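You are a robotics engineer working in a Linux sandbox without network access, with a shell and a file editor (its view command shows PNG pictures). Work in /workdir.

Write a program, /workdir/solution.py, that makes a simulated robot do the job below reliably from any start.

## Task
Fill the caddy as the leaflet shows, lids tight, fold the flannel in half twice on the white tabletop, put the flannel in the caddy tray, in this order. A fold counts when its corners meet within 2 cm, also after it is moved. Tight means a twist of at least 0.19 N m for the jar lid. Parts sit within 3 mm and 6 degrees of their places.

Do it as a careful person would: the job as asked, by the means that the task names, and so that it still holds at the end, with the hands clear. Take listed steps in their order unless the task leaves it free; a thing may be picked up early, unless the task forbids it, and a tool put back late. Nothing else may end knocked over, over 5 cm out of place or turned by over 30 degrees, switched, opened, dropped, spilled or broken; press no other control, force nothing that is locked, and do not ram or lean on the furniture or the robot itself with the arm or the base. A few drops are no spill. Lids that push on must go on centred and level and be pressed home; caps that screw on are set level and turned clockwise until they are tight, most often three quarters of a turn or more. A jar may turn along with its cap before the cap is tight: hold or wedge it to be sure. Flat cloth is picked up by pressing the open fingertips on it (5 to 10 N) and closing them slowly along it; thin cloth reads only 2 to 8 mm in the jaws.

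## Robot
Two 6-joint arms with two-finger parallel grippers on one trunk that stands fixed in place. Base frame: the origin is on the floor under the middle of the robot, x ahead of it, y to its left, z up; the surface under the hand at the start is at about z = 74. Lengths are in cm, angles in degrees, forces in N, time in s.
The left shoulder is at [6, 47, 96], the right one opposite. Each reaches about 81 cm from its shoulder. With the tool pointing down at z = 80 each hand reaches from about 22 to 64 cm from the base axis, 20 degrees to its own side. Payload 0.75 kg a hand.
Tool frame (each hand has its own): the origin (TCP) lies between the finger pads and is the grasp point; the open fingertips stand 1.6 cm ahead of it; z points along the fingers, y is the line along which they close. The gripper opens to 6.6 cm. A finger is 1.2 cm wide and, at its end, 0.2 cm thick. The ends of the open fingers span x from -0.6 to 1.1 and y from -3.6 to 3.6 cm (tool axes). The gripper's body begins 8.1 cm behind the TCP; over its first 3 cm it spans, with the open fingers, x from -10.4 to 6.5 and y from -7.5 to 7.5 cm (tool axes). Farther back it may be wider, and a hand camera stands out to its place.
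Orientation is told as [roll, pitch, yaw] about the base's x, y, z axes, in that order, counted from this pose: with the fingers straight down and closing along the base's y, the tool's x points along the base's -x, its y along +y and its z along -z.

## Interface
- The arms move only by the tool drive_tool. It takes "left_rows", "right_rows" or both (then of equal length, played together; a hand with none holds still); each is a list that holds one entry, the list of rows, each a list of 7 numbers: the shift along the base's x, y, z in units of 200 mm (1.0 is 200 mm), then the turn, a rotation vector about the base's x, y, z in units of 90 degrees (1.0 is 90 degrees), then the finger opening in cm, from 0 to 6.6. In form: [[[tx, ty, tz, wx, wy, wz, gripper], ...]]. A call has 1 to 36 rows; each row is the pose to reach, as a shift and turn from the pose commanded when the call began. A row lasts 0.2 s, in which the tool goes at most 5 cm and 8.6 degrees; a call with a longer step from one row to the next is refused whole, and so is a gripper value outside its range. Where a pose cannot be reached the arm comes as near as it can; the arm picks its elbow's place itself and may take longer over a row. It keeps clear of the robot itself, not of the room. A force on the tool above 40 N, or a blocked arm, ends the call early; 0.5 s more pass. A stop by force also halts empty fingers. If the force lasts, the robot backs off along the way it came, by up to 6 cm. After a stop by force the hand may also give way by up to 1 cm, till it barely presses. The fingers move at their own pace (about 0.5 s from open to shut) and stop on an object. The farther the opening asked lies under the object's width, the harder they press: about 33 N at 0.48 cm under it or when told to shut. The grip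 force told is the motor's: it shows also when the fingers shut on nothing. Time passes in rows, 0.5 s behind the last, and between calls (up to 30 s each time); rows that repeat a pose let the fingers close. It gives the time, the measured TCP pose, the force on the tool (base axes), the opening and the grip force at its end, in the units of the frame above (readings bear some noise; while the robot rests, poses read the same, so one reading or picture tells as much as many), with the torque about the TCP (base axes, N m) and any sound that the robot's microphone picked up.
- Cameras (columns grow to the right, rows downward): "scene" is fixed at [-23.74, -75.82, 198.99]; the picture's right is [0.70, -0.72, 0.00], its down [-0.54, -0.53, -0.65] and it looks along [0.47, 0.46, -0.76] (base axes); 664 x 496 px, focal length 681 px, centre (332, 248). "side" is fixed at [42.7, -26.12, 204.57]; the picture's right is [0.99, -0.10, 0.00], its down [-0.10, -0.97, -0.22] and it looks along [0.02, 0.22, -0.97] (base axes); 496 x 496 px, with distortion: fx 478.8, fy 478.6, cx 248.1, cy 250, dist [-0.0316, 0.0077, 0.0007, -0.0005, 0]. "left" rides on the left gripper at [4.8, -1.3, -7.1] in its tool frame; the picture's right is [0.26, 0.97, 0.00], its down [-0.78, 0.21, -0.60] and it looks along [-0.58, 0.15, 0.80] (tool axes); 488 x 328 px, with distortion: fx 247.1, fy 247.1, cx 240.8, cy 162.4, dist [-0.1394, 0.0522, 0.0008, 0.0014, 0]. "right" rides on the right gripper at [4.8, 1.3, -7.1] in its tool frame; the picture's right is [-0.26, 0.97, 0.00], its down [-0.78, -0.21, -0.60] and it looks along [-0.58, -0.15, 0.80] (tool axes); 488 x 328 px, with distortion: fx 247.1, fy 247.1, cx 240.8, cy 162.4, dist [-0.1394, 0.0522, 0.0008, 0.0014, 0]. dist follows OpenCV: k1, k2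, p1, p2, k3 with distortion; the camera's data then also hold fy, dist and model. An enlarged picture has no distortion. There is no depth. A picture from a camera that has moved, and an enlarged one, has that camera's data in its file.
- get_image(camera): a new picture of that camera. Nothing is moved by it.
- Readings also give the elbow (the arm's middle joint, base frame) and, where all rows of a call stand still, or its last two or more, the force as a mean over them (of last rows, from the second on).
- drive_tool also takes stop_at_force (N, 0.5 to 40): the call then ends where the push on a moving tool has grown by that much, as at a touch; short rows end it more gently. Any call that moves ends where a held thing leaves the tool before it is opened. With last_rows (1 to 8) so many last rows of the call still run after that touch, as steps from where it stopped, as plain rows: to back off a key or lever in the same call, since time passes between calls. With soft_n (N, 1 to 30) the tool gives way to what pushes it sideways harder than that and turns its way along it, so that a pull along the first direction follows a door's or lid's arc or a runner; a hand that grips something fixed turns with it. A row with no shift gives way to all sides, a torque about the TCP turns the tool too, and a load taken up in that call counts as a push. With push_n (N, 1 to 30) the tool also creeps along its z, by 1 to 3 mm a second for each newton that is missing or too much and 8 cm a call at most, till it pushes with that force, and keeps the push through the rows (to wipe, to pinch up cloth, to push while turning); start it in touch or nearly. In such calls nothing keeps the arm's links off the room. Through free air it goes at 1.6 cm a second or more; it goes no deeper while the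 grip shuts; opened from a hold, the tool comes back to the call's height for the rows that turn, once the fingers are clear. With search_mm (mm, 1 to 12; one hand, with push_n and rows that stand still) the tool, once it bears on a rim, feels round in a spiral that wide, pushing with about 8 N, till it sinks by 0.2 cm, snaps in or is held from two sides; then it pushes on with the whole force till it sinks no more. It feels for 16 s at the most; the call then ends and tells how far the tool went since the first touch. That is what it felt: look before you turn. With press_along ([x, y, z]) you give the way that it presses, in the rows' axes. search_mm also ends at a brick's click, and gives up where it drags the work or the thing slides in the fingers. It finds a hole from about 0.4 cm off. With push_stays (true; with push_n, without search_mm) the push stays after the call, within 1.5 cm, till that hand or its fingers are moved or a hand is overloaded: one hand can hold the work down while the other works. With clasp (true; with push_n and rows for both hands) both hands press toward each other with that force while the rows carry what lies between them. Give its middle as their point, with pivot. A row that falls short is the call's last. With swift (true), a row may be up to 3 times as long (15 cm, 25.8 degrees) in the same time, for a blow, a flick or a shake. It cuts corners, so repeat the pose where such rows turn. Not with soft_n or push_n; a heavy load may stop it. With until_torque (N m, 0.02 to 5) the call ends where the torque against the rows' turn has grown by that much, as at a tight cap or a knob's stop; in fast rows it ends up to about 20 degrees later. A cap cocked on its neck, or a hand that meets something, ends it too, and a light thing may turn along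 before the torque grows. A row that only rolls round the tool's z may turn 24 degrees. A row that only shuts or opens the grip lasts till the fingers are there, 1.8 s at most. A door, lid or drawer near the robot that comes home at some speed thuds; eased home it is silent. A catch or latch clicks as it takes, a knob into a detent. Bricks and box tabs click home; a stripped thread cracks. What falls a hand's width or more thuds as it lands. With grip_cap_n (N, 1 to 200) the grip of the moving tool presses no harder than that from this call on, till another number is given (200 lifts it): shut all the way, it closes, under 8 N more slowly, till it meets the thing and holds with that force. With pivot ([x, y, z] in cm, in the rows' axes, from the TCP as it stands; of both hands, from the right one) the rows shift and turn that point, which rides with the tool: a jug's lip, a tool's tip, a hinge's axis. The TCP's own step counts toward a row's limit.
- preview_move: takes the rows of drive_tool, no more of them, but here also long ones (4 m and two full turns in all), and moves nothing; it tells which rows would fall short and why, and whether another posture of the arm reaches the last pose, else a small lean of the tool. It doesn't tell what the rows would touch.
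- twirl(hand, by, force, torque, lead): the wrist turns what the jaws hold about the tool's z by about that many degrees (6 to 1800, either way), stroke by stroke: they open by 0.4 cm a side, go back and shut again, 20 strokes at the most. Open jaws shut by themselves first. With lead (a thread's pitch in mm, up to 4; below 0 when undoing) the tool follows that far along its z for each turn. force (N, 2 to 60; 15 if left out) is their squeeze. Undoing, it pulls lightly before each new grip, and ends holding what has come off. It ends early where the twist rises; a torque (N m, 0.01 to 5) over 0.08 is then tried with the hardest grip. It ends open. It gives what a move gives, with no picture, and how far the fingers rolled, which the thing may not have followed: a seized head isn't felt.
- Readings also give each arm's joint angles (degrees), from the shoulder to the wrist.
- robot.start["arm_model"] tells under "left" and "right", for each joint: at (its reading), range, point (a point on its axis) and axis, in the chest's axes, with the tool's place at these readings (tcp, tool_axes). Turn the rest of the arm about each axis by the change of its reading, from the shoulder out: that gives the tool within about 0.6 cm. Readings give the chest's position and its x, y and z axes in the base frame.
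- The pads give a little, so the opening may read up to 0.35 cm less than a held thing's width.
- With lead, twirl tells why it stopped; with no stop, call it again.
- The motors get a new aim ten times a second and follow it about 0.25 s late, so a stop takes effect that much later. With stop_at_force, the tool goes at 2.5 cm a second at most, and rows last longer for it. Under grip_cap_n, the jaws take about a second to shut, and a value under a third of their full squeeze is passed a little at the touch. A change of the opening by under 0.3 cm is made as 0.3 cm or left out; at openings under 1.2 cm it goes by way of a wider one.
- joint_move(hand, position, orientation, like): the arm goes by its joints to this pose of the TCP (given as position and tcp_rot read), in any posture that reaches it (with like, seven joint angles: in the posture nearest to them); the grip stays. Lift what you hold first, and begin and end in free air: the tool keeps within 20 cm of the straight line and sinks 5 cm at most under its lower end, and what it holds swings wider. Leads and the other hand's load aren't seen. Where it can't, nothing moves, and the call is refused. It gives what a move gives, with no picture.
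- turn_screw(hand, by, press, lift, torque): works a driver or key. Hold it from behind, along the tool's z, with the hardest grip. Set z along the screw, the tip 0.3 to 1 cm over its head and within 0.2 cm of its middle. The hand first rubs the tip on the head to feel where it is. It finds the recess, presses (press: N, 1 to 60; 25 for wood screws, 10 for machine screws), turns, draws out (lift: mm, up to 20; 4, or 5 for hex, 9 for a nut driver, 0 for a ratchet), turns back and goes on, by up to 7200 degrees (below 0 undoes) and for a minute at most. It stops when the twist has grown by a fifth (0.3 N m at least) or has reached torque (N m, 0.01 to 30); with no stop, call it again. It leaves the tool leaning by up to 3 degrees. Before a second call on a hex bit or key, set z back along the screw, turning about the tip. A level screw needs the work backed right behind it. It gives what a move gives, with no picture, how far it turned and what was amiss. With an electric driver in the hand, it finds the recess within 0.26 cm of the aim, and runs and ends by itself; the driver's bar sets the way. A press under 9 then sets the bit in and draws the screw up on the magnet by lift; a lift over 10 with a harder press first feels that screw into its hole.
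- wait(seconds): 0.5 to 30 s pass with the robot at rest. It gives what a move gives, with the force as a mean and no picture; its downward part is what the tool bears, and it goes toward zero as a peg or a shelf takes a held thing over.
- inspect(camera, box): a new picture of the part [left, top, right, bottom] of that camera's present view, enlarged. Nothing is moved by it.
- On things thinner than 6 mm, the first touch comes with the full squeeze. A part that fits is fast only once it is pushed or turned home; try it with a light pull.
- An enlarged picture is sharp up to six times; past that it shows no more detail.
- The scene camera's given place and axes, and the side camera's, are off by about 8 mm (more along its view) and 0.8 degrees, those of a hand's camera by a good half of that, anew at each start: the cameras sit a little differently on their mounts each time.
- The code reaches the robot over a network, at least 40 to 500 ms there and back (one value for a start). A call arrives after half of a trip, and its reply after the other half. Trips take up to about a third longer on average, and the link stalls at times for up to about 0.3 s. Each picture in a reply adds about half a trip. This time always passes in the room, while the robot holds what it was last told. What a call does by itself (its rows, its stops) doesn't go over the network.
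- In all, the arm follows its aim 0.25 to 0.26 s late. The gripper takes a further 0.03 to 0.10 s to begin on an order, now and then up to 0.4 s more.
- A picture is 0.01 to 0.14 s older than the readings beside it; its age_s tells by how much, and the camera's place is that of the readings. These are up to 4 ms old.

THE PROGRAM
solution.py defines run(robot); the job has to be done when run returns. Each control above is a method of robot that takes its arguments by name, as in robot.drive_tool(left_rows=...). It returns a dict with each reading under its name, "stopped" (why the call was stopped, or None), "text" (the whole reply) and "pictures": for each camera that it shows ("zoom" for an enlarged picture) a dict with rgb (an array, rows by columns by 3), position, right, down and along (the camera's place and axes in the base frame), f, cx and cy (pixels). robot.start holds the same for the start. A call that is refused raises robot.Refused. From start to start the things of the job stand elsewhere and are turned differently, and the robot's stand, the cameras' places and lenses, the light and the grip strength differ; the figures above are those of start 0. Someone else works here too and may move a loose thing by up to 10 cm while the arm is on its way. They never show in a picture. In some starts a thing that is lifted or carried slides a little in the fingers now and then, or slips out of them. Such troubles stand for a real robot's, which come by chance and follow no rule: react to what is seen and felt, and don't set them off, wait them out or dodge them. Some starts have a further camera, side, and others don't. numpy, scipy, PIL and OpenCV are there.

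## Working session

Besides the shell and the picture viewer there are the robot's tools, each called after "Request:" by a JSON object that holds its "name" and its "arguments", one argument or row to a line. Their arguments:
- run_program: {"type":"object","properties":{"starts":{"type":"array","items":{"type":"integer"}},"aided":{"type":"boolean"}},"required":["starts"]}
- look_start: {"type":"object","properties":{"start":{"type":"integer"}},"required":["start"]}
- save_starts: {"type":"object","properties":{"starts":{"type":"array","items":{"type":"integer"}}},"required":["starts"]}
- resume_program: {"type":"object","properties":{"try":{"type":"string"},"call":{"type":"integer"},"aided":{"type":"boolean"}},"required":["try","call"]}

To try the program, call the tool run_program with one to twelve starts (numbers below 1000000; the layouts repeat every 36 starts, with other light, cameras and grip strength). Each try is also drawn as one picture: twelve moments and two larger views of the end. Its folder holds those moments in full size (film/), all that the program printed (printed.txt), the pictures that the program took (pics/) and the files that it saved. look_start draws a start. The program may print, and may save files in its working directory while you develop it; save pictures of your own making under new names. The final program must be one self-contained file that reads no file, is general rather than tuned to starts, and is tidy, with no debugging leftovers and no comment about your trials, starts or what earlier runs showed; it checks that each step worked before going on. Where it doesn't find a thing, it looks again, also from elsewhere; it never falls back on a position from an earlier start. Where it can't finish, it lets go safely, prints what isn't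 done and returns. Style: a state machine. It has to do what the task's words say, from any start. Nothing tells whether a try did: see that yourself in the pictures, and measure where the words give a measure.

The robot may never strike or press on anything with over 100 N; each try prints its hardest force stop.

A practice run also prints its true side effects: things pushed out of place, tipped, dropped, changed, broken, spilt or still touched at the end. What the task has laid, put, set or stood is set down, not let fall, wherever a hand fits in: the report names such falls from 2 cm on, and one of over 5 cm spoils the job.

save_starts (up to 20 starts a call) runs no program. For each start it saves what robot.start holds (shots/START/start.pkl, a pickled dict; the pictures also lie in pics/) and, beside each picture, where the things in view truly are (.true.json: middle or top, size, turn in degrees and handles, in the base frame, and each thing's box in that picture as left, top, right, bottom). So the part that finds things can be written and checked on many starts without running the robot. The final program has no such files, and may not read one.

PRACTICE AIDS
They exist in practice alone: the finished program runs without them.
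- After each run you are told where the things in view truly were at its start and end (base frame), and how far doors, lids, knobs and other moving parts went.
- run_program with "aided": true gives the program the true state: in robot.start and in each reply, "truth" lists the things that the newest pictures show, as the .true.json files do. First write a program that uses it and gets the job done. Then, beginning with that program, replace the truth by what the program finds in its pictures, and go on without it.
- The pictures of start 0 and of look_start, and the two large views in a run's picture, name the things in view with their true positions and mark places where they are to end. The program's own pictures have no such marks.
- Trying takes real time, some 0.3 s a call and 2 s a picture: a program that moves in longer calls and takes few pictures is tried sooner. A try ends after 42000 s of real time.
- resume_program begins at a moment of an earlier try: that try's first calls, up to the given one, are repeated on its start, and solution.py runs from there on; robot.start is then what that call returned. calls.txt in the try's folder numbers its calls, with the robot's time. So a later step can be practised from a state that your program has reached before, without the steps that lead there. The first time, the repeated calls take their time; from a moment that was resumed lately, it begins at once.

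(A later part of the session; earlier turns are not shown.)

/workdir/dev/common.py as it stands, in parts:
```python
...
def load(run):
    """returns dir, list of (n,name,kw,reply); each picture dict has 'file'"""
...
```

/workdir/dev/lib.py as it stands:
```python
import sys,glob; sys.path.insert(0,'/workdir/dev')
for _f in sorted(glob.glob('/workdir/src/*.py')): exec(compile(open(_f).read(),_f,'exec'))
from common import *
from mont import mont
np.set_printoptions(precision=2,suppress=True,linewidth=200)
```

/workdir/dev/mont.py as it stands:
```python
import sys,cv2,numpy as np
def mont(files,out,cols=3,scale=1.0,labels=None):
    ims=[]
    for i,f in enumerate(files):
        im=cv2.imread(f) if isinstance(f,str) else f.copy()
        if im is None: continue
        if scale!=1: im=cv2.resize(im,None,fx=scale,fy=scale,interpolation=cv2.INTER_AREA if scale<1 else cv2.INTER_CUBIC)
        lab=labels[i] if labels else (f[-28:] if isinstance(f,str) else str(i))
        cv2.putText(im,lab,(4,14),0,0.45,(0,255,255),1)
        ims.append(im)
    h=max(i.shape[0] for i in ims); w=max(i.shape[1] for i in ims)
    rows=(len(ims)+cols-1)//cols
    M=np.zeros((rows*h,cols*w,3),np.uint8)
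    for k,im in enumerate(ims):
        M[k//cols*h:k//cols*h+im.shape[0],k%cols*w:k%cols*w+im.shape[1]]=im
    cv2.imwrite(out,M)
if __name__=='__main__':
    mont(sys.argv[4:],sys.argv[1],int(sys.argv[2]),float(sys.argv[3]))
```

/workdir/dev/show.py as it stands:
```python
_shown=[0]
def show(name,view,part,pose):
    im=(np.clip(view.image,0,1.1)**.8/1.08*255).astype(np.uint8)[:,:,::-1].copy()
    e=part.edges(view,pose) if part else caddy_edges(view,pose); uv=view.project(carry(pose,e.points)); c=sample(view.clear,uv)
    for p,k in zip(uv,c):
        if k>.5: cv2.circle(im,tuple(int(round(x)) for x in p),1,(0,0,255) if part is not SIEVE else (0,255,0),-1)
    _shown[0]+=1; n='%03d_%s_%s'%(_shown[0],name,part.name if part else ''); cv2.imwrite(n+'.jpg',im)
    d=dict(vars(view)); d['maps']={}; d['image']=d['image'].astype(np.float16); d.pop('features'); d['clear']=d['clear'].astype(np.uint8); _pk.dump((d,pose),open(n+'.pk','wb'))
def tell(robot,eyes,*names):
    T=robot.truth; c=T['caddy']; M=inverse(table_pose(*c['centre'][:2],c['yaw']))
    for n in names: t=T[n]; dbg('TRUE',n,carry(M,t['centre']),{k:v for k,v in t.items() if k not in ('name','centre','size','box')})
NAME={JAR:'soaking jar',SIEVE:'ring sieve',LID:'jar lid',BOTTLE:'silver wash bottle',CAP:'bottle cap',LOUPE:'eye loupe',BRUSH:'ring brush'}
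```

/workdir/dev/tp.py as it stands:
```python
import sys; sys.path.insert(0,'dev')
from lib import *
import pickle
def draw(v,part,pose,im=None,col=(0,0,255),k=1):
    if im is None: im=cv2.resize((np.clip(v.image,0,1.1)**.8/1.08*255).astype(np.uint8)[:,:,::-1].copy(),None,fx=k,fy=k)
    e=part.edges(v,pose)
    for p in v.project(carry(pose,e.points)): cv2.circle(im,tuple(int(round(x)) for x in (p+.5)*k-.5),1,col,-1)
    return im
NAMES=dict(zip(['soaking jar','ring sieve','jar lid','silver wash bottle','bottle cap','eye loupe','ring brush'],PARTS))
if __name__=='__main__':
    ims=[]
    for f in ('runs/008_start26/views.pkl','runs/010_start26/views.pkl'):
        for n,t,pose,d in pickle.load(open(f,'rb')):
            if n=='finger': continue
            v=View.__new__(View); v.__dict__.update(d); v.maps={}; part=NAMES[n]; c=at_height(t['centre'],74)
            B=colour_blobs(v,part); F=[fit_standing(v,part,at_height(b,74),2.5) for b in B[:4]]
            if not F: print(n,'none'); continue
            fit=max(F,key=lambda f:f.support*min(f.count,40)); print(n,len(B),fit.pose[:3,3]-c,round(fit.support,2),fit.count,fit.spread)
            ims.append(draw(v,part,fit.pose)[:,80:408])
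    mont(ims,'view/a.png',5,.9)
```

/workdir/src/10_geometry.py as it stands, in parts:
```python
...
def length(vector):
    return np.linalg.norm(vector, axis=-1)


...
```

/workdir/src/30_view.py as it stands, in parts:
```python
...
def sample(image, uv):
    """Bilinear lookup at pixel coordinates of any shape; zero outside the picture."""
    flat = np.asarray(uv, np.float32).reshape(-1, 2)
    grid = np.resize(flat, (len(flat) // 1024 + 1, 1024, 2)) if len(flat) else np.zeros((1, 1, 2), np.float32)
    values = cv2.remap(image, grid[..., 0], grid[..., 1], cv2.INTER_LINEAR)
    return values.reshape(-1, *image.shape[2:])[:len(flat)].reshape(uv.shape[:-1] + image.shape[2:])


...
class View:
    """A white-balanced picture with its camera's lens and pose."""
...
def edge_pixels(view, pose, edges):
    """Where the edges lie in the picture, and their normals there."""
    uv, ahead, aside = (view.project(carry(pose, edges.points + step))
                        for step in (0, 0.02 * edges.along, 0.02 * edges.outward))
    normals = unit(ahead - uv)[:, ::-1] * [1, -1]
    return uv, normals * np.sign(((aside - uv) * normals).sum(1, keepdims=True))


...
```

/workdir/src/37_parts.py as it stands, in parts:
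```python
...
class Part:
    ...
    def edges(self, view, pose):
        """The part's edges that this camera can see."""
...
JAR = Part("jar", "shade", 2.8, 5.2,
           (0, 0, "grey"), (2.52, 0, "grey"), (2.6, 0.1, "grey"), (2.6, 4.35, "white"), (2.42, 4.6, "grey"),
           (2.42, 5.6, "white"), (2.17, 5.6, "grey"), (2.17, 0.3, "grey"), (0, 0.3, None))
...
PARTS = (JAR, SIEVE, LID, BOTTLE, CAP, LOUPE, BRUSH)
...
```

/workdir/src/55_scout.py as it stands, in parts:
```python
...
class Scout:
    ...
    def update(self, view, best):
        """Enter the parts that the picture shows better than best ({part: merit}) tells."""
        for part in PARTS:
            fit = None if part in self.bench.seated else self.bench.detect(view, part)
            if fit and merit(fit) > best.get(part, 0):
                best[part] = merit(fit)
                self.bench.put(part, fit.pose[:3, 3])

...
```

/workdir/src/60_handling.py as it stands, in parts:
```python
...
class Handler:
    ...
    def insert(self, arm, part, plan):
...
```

View /workdir/view/m.png

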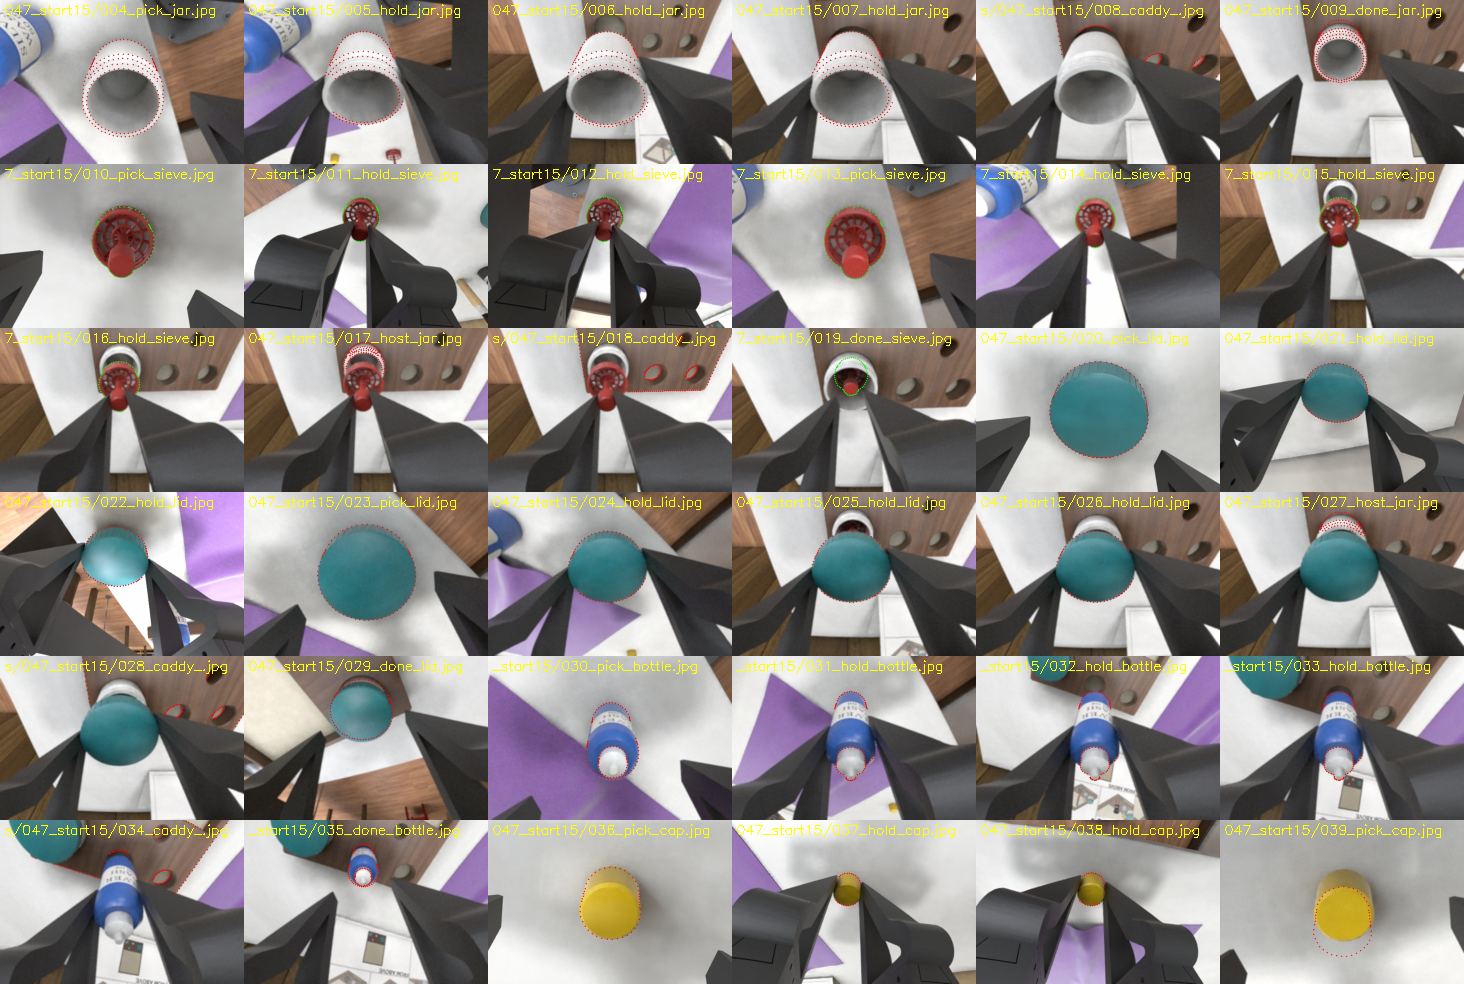

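```bash
cd /workdir
cat > dev/tq.py <<'EOF'
import sys; sys.path.insert(0,'dev')
from tp import *
def loadview(f):
    d,pose=pickle.load(open(f,'rb')); v=View.__new__(View); v.__dict__.update(d); v.image=v.image.astype(np.float32); v.clear=v.clear.astype(np.float32)
    logs=np.log(cv2.GaussianBlur(v.image,(0,0),.7)+.03); v.features=(logs[...,0]-logs[...,1],logs[...,2]-logs[...,1],v.image[...,1]); return v,pose
PN={p.name:p for p in PARTS}
if __name__=='__main__':
    for f in sorted(glob.glob('runs/047*/*pick*.pk')):
        v,pose=loadview(f); part=PN[f[:-3].split('_')[-1]]; e=part.edges(v,pose); uv,n=edge_pixels(v,pose,e); k=e.inner==(part.colour if part is not JAR else 'grey')
        F=[sample(x,(uv-3*n)[k]) for x in v.features]
        print(f[15:],'px/cm %.0f'%(v.focal[0]/length(v.eye-pose[:3,3])),*[np.percentile(x,[10,30,70,90]) for x in F])
EOF
python3 dev/tq.py; python3 dev/mont.py view/m.png 3 1 $(ls runs/047_start33/0*.jpg | tail -1) runs/047_start15/039*.jpg runs/047_start15/030*.jpg
```

```text
5/001_pick_jar.pk px/cm 23 [-0.   -0.    0.01  0.01] [-0.05 -0.04 -0.01  0.  ] [0.71 0.73 0.97 1.01]
5/004_pick_jar.pk px/cm 23 [-0.   -0.    0.01  0.01] [-0.02 -0.01 -0.    0.  ] [0.72 0.76 0.95 1.01]
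5/010_pick_sieve.pk px/cm 28 [0.74 0.85 1.03 1.08] [-0.11 -0.1  -0.06 -0.03] [0.15 0.17 0.21 0.25]
5/013_pick_sieve.pk px/cm 28 [0.62 0.96 1.12 1.17] [-0.14 -0.11 -0.06 -0.01] [0.16 0.19 0.21 0.3 ]
5/020_pick_lid.pk px/cm 31 [-0.85 -0.67 -0.5  -0.28] [0.01 0.02 0.03 0.05] [0.38 0.41 0.45 0.5 ]
5/023_pick_lid.pk px/cm 31 [-0.8  -0.75 -0.55 -0.17] [0.01 0.02 0.05 0.06] [0.35 0.37 0.44 0.47]
5/030_pick_bottle.pk px/cm 22 [-0.4  -0.25 -0.08  0.01] [0.09 0.27 0.53 0.58] [0.27 0.29 0.44 0.55]
5/036_pick_cap.pk px/cm 47 [0.13 0.15 0.19 0.21] [-1.11 -1.02 -0.55 -0.41] [0.49 0.52 0.68 0.82]
5/039_pick_cap.pk px/cm 46 [-0.    0.    0.2   0.21] [-1.79 -1.51 -0.02 -0.02] [0.6  0.66 0.73 0.77]
3/001_pick_jar.pk px/cm 23 [0.04 0.04 0.05 0.06] [-0.09 -0.08 -0.07 -0.05] [0.5  0.57 0.61 0.71]
3/004_pick_jar.pk px/cm 22 [0.   0.01 0.01 0.02] [-0.02 -0.02 -0.01 -0.  ] [0.71 0.76 0.93 0.96]
3/010_pick_sieve.pk px/cm 28 [0.75 0.97 1.09 1.17] [-0.15 -0.11 -0.06 -0.04] [0.15 0.16 0.2  0.29]
3/013_pick_sieve.pk px/cm 28 [0.63 0.98 1.11 1.24] [-0.13 -0.1  -0.06 -0.02] [0.18 0.19 0.22 0.32]
3/020_pick_lid.pk px/cm 30 [-0.79 -0.73 -0.41 -0.26] [-0.02  0.01  0.04  0.05] [0.3  0.33 0.55 0.63]
```

View /workdir/view/m.png

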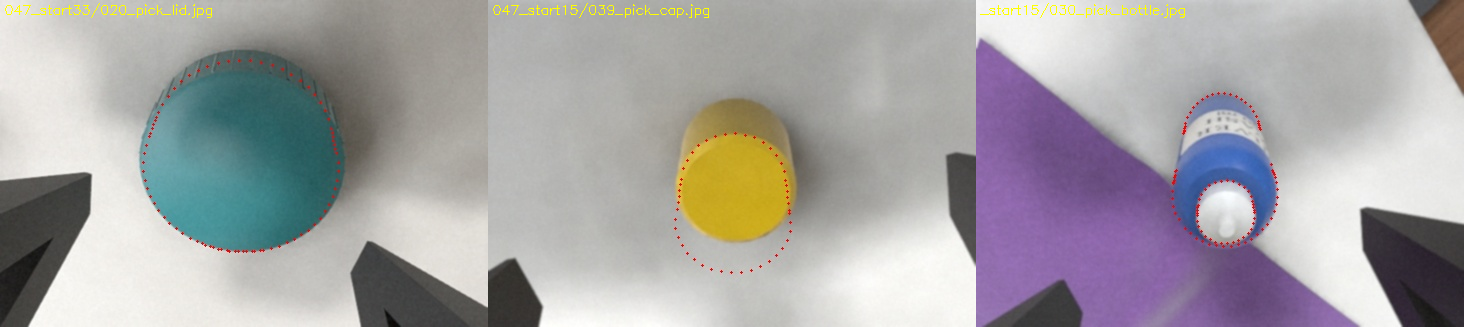

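```bash
cd /workdir; wc -l src/*.py dev/*.py | tail -70; cat dev/mk2.sh dev/mk.sh
```

```text
    76 dev/cl0.py
   206 dev/cl1.py
   137 dev/cl2.py
    98 dev/cl3.py
    51 dev/cl4.py
    52 dev/cl5.py
    42 dev/cl6.py
    35 dev/cl7.py
    42 dev/cl8.py
    33 dev/common.py
    35 dev/dry.py
    22 dev/exp1.py
    38 dev/exp10.py
    26 dev/exp11.py
    14 dev/exp12.py
    14 dev/exp13.py
     7 dev/exp14.py
     7 dev/exp15.py
    13 dev/exp16.py
    17 dev/exp17.py
     5 dev/exp18.py
     5 dev/exp19.py
    21 dev/exp2.py
     6 dev/exp20.py
     4 dev/exp21.py
    14 dev/exp22.py
    18 dev/exp23.py
     4 dev/exp24.py
     4 dev/exp25.py
     4 dev/exp26.py
     4 dev/exp27.py
     4 dev/exp28.py
     4 dev/exp29.py
    28 dev/exp3.py
     4 dev/exp30.py
     5 dev/exp31.py
    25 dev/exp32.py
    22 dev/exp4.py
    17 dev/exp5.py
    23 dev/exp6.py
    36 dev/exp7.py
    25 dev/exp8.py
    23 dev/exp9.py
    19 dev/exp_base.py
    32 dev/harness.py
    43 dev/kin0.py
     7 dev/lay.py
     5 dev/lib.py
    38 dev/mock.py
    18 dev/mont.py
    93 dev/pnp0.py
    18 dev/rect.py
    12 dev/show.py
    13 dev/t1.py
     7 dev/t10.py
    12 dev/t2.py
    25 dev/t3.py
    34 dev/t4.py
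    10 dev/t5.py
     9 dev/t6.py
    17 dev/t7.py
    18 dev/t8.py
    18 dev/t9.py
     6 dev/tail.py
    13 dev/tf.py
    27 dev/tf2.py
    20 dev/tp.py
    11 dev/tq.py
    20 dev/ts.py
  3162 total
#!/bin/bash
cd /workdir; rm -f cache/count; cat src/*.py dev/harness.py dev/calib0.py dev/show.py "$@" > solution.py; python3 -m py_compile solution.py && echo ok
#!/bin/bash
cd /workdir; rm -f cache/count; cat src/*.py dev/harness.py dev/calib0.py dev/cl0.py dev/cl1.py dev/cl2.py dev/cl3.py dev/cl4.py dev/cl5.py dev/cl6.py dev/cl7.py dev/cl8.py "$@" > solution.py; python3 -m py_compile solution.py && echo ok
```

```bash
cd /workdir; cat src/00_head.py src/10_geometry.py src/15_kinematics.py src/20_arm.py
```

```text
"""Fill the care caddy, fold the flannel twice and lay it in the caddy's tray."""

import math
from collections import namedtuple

import cv2
import numpy as np
from scipy.optimize import least_squares
from scipy.spatial.transform import Rotation

TABLE_Z = 74.0


class Trouble(Exception):
    """A step did not work."""
# ---------------------------------------------------------------- geometry

UP = np.array([0.0, 0.0, 1.0])
HAND_DOWN = np.diag([-1.0, 1.0, -1.0])


def frame(rotation=None, origin=(0.0, 0.0, 0.0)):
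    pose = np.eye(4)
    pose[:3, 3] = origin
    if rotation is not None:
        pose[:3, :3] = rotation
    return pose


def turn(vector):
    """Rotation matrix of a rotation vector in radians."""
    return cv2.Rodrigues(np.asarray(vector, float))[0]


def turn_of(rotation):
    return Rotation.from_matrix(rotation).as_rotvec()


def rot_x(angle):
    c, s = math.cos(angle), math.sin(angle)
    return np.array([[1, 0, 0], [0, c, -s], [0, s, c]])


def rot_y(angle):
    c, s = math.cos(angle), math.sin(angle)
    return np.array([[c, 0, s], [0, 1, 0], [-s, 0, c]])


def rot_z(angle):
    c, s = math.cos(angle), math.sin(angle)
    return np.array([[c, -s, 0], [s, c, 0], [0, 0, 1]])


def nudge(step):
    """Pose made of a shift (cm) and a rotation vector (degrees)."""
    return frame(turn(np.radians(step[3:6])), step[:3])


def shifted(pose, by):
    return frame(pose[:3, :3], pose[:3, 3] + by)


def inverse(pose):
    return frame(pose[:3, :3].T, -pose[:3, :3].T @ pose[:3, 3])


def carry(pose, points):
    return np.asarray(points, float) @ pose[:3, :3].T + pose[:3, 3]


def length(vector):
    return np.linalg.norm(vector, axis=-1)


def unit(vector):
    return vector / np.maximum(length(vector), 1e-9)[..., None]


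def heading(vector):
    return math.atan2(vector[1], vector[0])


def toward(angle):
    return np.array([math.cos(angle), math.sin(angle), 0.0])


def at_height(point, z):
    return np.array([point[0], point[1], z], float)


def wrap(angle):
    return (angle + math.pi) % (2 * math.pi) - math.pi


def angle_between(a, b):
    return math.degrees(math.acos(np.clip(np.dot(unit(a), unit(b)), -1, 1)))


def swing(a, b):
    """Rotation vector of the shortest turn from direction a to direction b."""
    return unit(np.cross(a, b)) * math.radians(angle_between(a, b))


def hand_rotation(yaw, lean=0.0, lean_heading=None):
    """Fingers down, turned by yaw, then tipped by lean toward lean_heading."""
    way = toward(yaw if lean_heading is None else lean_heading)
    return turn(np.cross(way, UP) * lean) @ rot_z(yaw) @ HAND_DOWN
class Kinematics:
    """A six-joint arm: waist, shoulder, elbow and a roll-pitch-roll wrist."""

    FLANGE = np.array([[0.0, 0.0, 1.0], [0.0, 1.0, 0.0], [-1.0, 0.0, 0.0]])

    def __init__(self, model, chest):
        points = np.array(model["point"])
        self.shoulder = points[1] + chest
        upper = points[3] - points[1]
        self.upper = length(upper)
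        self.bend = math.atan2(length(upper[:2]), upper[2]) - math.radians(model["at"][1])
        self.fore = length(points[5] - points[3])
        self.hand = length(np.array(model["tcp"]) - points[5])
        limits = np.radians(np.delete(model["range"], 2, axis=0))
        self.low, self.high = limits[:, 0], limits[:, 1]

    def chain(self, q):
        """The tool's pose, the joints' axes and a point on each axis."""
        waist = rot_z(q[0])
        elbow = self.shoulder + waist @ rot_y(q[1] + self.bend)[:, 2] * self.upper
        forearm = waist @ rot_y(q[1] + q[2] - math.pi / 2)
        wrist = elbow + forearm[:, 0] * self.fore
        hand = forearm @ rot_x(q[3]) @ rot_y(q[4])
        pose = frame(hand @ rot_x(q[5]) @ self.FLANGE, wrist + hand[:, 0] * self.hand)
        axes = np.array([UP, waist[:, 1], waist[:, 1], forearm[:, 0], hand[:, 1], hand[:, 0]])
        return pose, axes, np.array([self.shoulder, self.shoulder, elbow, wrist, wrist, wrist])

    def forward(self, q):
        return self.chain(q)[0]

    def backward(self, pose):
        """Elbow-up joint angles; a pose out of reach gives a stretched arm."""
        wrist = pose[:3, 3] - pose[:3, 2] * self.hand - self.shoulder
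        span = min(length(wrist), self.upper + self.fore - 1e-6)
        rise = math.atan2(length(wrist[:2]), wrist[2])
        a, b = self.upper, self.fore
        at_shoulder = math.acos(np.clip((a * a + span * span - b * b) / (2 * a * span), -1, 1))
        at_elbow = math.acos(np.clip((span * span - a * a - b * b) / (2 * a * b), -1, 1))
        q = [heading(wrist), rise - at_shoulder - self.bend, at_elbow + self.bend]
        w = (rot_z(q[0]) @ rot_y(q[1] + q[2] - math.pi / 2)).T @ pose[:3, :3] @ self.FLANGE.T
        return np.array(q + [math.atan2(w[1, 0], -w[2, 0]), math.acos(np.clip(w[0, 0], -1, 1)),
                             math.atan2(w[0, 1], w[0, 2])])

    def torques(self, q, force, point=None):
        """Joint torques (N m) from a force (N) at a point of the hand."""
        pose, axes, pivots = self.chain(q)
        point = pose[:3, 3] if point is None else point
        return (axes * np.cross((point - pivots) / 100, force)).sum(1)
TIP = np.array([0.0, 0.0, 1.6])


class Arm:
    """One arm: where it truly is, and which commands take it to a pose.

    The joints read off by constant angles (zero) and the camera sits a little
    off its given place (mount); both are found by calibration. Each joint also
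    rests beside its command, by its sag under gravity and by its friction.
    """

    OPEN = 6.6
    SAG = np.radians([0.0, 0.14, 0.11, 0.42, 0.40, 0.0])
    FRICTION = np.radians([0.14, 0.19, 0.10, 0.15, 0.18, 0.16])
    GIVE = np.radians([0.14, 0.14, 0.11, 0.42, 0.40, 0.40])
    LOAD_FRICTION = np.radians([0.0, 0.08, 0.08, 0.0, 0.0, 0.0])

    def __init__(self, side, start):
        self.side = side
        self.kin = Kinematics(start["arm_model"][side], np.array(start["chest position"]))
        self.read(start)
        self.zero = np.zeros(6)
        self.given_mount = inverse(self.kin.forward(self.q)) @ given_pose(start["pictures"][side])
        self.mount = self.given_mount
        self.lag = self.slack(self.q)[0]
        self.grip = self.OPEN

    def read(self, reply):
        side = self.side
        turned = Rotation.from_euler("xyz", reply[side + "_tcp_rot"], degrees=True).as_matrix()
        self.q = self.kin.backward(frame(turned @ HAND_DOWN, reply[side + "_position"]))
        self.width = reply[side + "_grip_width"]
        self.force = np.array(reply.get(side + "_mean force") or reply[side + "_contact_force"])
        self.moment = np.array(reply[side + "_moment"])

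    @property
    def pose(self):
        return self.pose_at(self.q)

    @property
    def place(self):
        return self.pose[:3, 3]

    def pose_at(self, q):
        return self.kin.forward(q + self.zero)

    def joints_for(self, pose):
        return self.kin.backward(pose) - self.zero

    def reaches(self, pose, elbow=32.0):
        """Whether the pose is in reach, clear of joint limits and of a stretched elbow."""
        q = self.joints_for(pose)
        margin = np.radians([5, 3, 3, 95, 4, 6])
        return bool(np.all(q > self.kin.low + margin) and np.all(q < self.kin.high - margin)
                    and math.radians(elbow) < q[2] < math.radians(152) and q[4] > 0.25)

    def bearing(self, point):
        return heading(point - self.kin.shoulder)

    def slack(self, q):
        """Middle and half width of the band in which a command moves no joint."""
        pose, axes, pivots = self.kin.chain(q)
        weights = ((7.8, (pivots[1] + pivots[2]) / 2, 2), (7.8, (pivots[2] + pivots[3]) / 2, 3),
                   (8.8, pivots[4] + 9.0 * pose[:3, 2] - 1.5 * pose[:3, 0], 6))
        load = np.zeros(6)
        for weight, point, joints in weights:
            load[:joints] += (axes * np.cross((point - pivots) / 100, -weight * UP)).sum(1)[:joints]
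        return -self.SAG * load, self.FRICTION + self.LOAD_FRICTION * np.abs(load)

    def line(self, goal, pace, start=None, least=2):
        """Joint angles, one set a row, along a straight line with a soft start and end."""
        q0 = self.q if start is None else start
        q1, begin = self.joints_for(goal), self.pose_at(q0)
        shift = goal[:3, 3] - begin[:3, 3]
        tip = swing(begin[:3, 2], goal[:3, 2])
        turning = math.degrees(length(tip) + abs(q1[5] - q0[5]) / 2)
        count = max(least, math.ceil(1.3 * max(length(shift) / pace, turning / min(7.0, 3 * pace))))
        steps = np.minimum(np.minimum(np.arange(1, count + 1), np.arange(count, 0, -1)),
                           max(1.0, count / 4))
        path = []
        for part in np.cumsum(steps) / steps.sum():
            pose = frame(turn(tip * part) @ begin[:3, :3], begin[:3, 3] + shift * part)
            path.append(np.append(self.joints_for(pose)[:5], q0[5] + (q1[5] - q0[5]) * part))
        return path

    def route(self, goals, pace):
        path = []
        for goal in goals:
            path += self.line(goal, pace, path[-1] if path else None)
        return path

    def commands(self, path):
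        """Joint commands that make the joints follow the path despite sag and friction."""
        middle, half = self.slack(self.q)
        side = np.clip((self.lag - middle) / half, -1, 1)
        result, before = [], self.q
        for q in path:
            side = np.clip(side + (q - before) / math.radians(0.04), -1, 1)
            middle, half = self.slack(q)
            result.append(q + middle + half * side)
            before = q
        return result

    def pressing(self, command, force):
        """The command, moved on so far that the fingertips bear down with that force."""
        return command + self.GIVE * self.kin.torques(command, -force * UP, carry(self.kin.forward(command), TIP))

    def relax(self, gain):
        """In free air the lag lies within the slack: draw the estimate toward it."""
        middle, half = self.slack(self.q)
        self.lag += gain * (np.clip(self.lag, middle - half, middle + half) - self.lag)


class Rig:
    """Both arms, and the calls that move them."""

    def __init__(self, robot):
        self.robot = robot
        self.left = Arm("left", robot.start)
        self.right = Arm("right", robot.start)
        self.arms = (self.left, self.right)

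    def other(self, arm):
        return self.right if arm is self.left else self.left

    def call(self, name, **arguments):
        aims = [arm.q + arm.lag for arm in self.arms]
        reply = getattr(self.robot, name)(**arguments)
        for arm, aim in zip(self.arms, aims):
            arm.read(reply)
            arm.lag = aim - arm.q
        return reply

    def play(self, commands, grips=None, **options):
        """Send joint commands ({arm: one a row}); returns why the arms stopped early, or None."""
        arms = list(commands)
        count = max(len(commands[arm]) for arm in arms)
        tracks = {}
        for arm in arms:
            grip = np.atleast_1d((grips or {}).get(arm, arm.grip))
            tracks[arm] = np.array([np.append(commands[arm][min(k, len(commands[arm]) - 1)],
                                              grip[min(k, len(grip) - 1)]) for k in range(count)])
        tracks = self.subdivide(tracks)
        while len(tracks[arms[0]]):
            rows = {arm: self.rows(arm, tracks[arm][:36]) for arm in arms}
            count = min(len(some) for some in rows.values())
            reply = self.call("drive_tool", **{arm.side + "_rows": [rows[arm][:count]] for arm in arms},
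                              **options)
            for arm in arms:
                arm.grip = float(tracks[arm][count - 1, 6])
                arm.lag = tracks[arm][count - 1, :6] - arm.q
                tracks[arm] = tracks[arm][count:]
            if reply["stopped"]:
                for arm in arms:
                    arm.lag = np.zeros(6)
                return reply["stopped"]
            if "out of reach" in reply["text"]:
                for arm in arms:
                    arm.lag = arm.slack(arm.q)[0]
                return "a hand is out of reach"
        return None

    @staticmethod
    def subdivide(tracks):
        """Put in rows wherever a step would be longer than the robot takes."""
        last = {arm: np.append(arm.q + arm.lag, tracks[arm][0, 6]) for arm in tracks}
        result = {arm: [] for arm in tracks}
        for rows in zip(*tracks.values()):
            need = 1
            for arm, row in zip(tracks, rows):
                step = inverse(arm.kin.forward(last[arm])) @ arm.kin.forward(row)
                need = max(need, math.ceil(length(step[:3, 3]) / 4.6),
                           math.ceil(math.degrees(length(turn_of(step[:3, :3]))) / 8.0))
            for arm, row in zip(tracks, rows):
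                result[arm] += list(np.linspace(last[arm], row, need + 1)[1:])
                last[arm] = row
        return {arm: np.array(rows) for arm, rows in result.items()}

    @staticmethod
    def rows(arm, track):
        """The track's first rows, as far as they stay within a half turn."""
        base, rows = arm.kin.forward(arm.q + arm.lag), []
        for row in track:
            pose = arm.kin.forward(row)
            turned = np.degrees(turn_of(pose[:3, :3] @ base[:3, :3].T))
            if length(turned) > 170:
                break
            rows.append([float(v) for v in (*(pose[:3, 3] - base[:3, 3]) / 20, *turned / 90,
                                            np.clip(row[6], 0, Arm.OPEN))])
        return rows

    def follow(self, paths, grips=None, touching=False, **options):
        """Run joint paths ({arm: path}); a stop is a trouble."""
        stop = self.play({arm: arm.commands(path) for arm, path in paths.items()}, grips, **options)
        if stop:
            raise Trouble(stop)
        if not touching:
            for arm in paths:
                arm.relax(0.6)

    def move(self, arm, *goals, pace=3.5, grip=None, touching=False):
        self.follow({arm: arm.route(goals, pace)}, None if grip is None else {arm: grip}, touching)

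    def settle(self, arm, goal, tip=0.0, within=0.05, tries=6):
        """Correct the hand until the point that far ahead of the TCP is on its goal."""
        for attempt in range(tries + 1):
            miss = carry(goal, tip * UP) - carry(arm.pose, tip * UP)
            if (length(miss[:2]) < within and abs(miss[2]) < 3 * within) or attempt == tries:
                return length(miss[:2])
            self.follow({arm: arm.line(goal, 1.0, least=3)})

    def press(self, arm, goal, force, pace=0.6):
        """Move to the goal and bear down there; returns how far the hand stays above it."""
        commands = arm.commands(arm.line(goal, pace, least=3))
        forces = np.linspace(0, force, 2 + math.ceil(force / 4))[1:]
        stop = self.play({arm: commands + [arm.pressing(commands[-1], f) for f in forces]})
        if stop:
            raise Trouble(stop)
        return arm.place[2] - goal[2, 3]

    def set_grip(self, arm, width, rows=2, **options):
        widths = np.linspace(arm.grip, width, rows + 1)[1:] if rows > 2 else width
        return self.play({arm: [arm.q + arm.lag] * rows}, {arm: widths}, **options)
```

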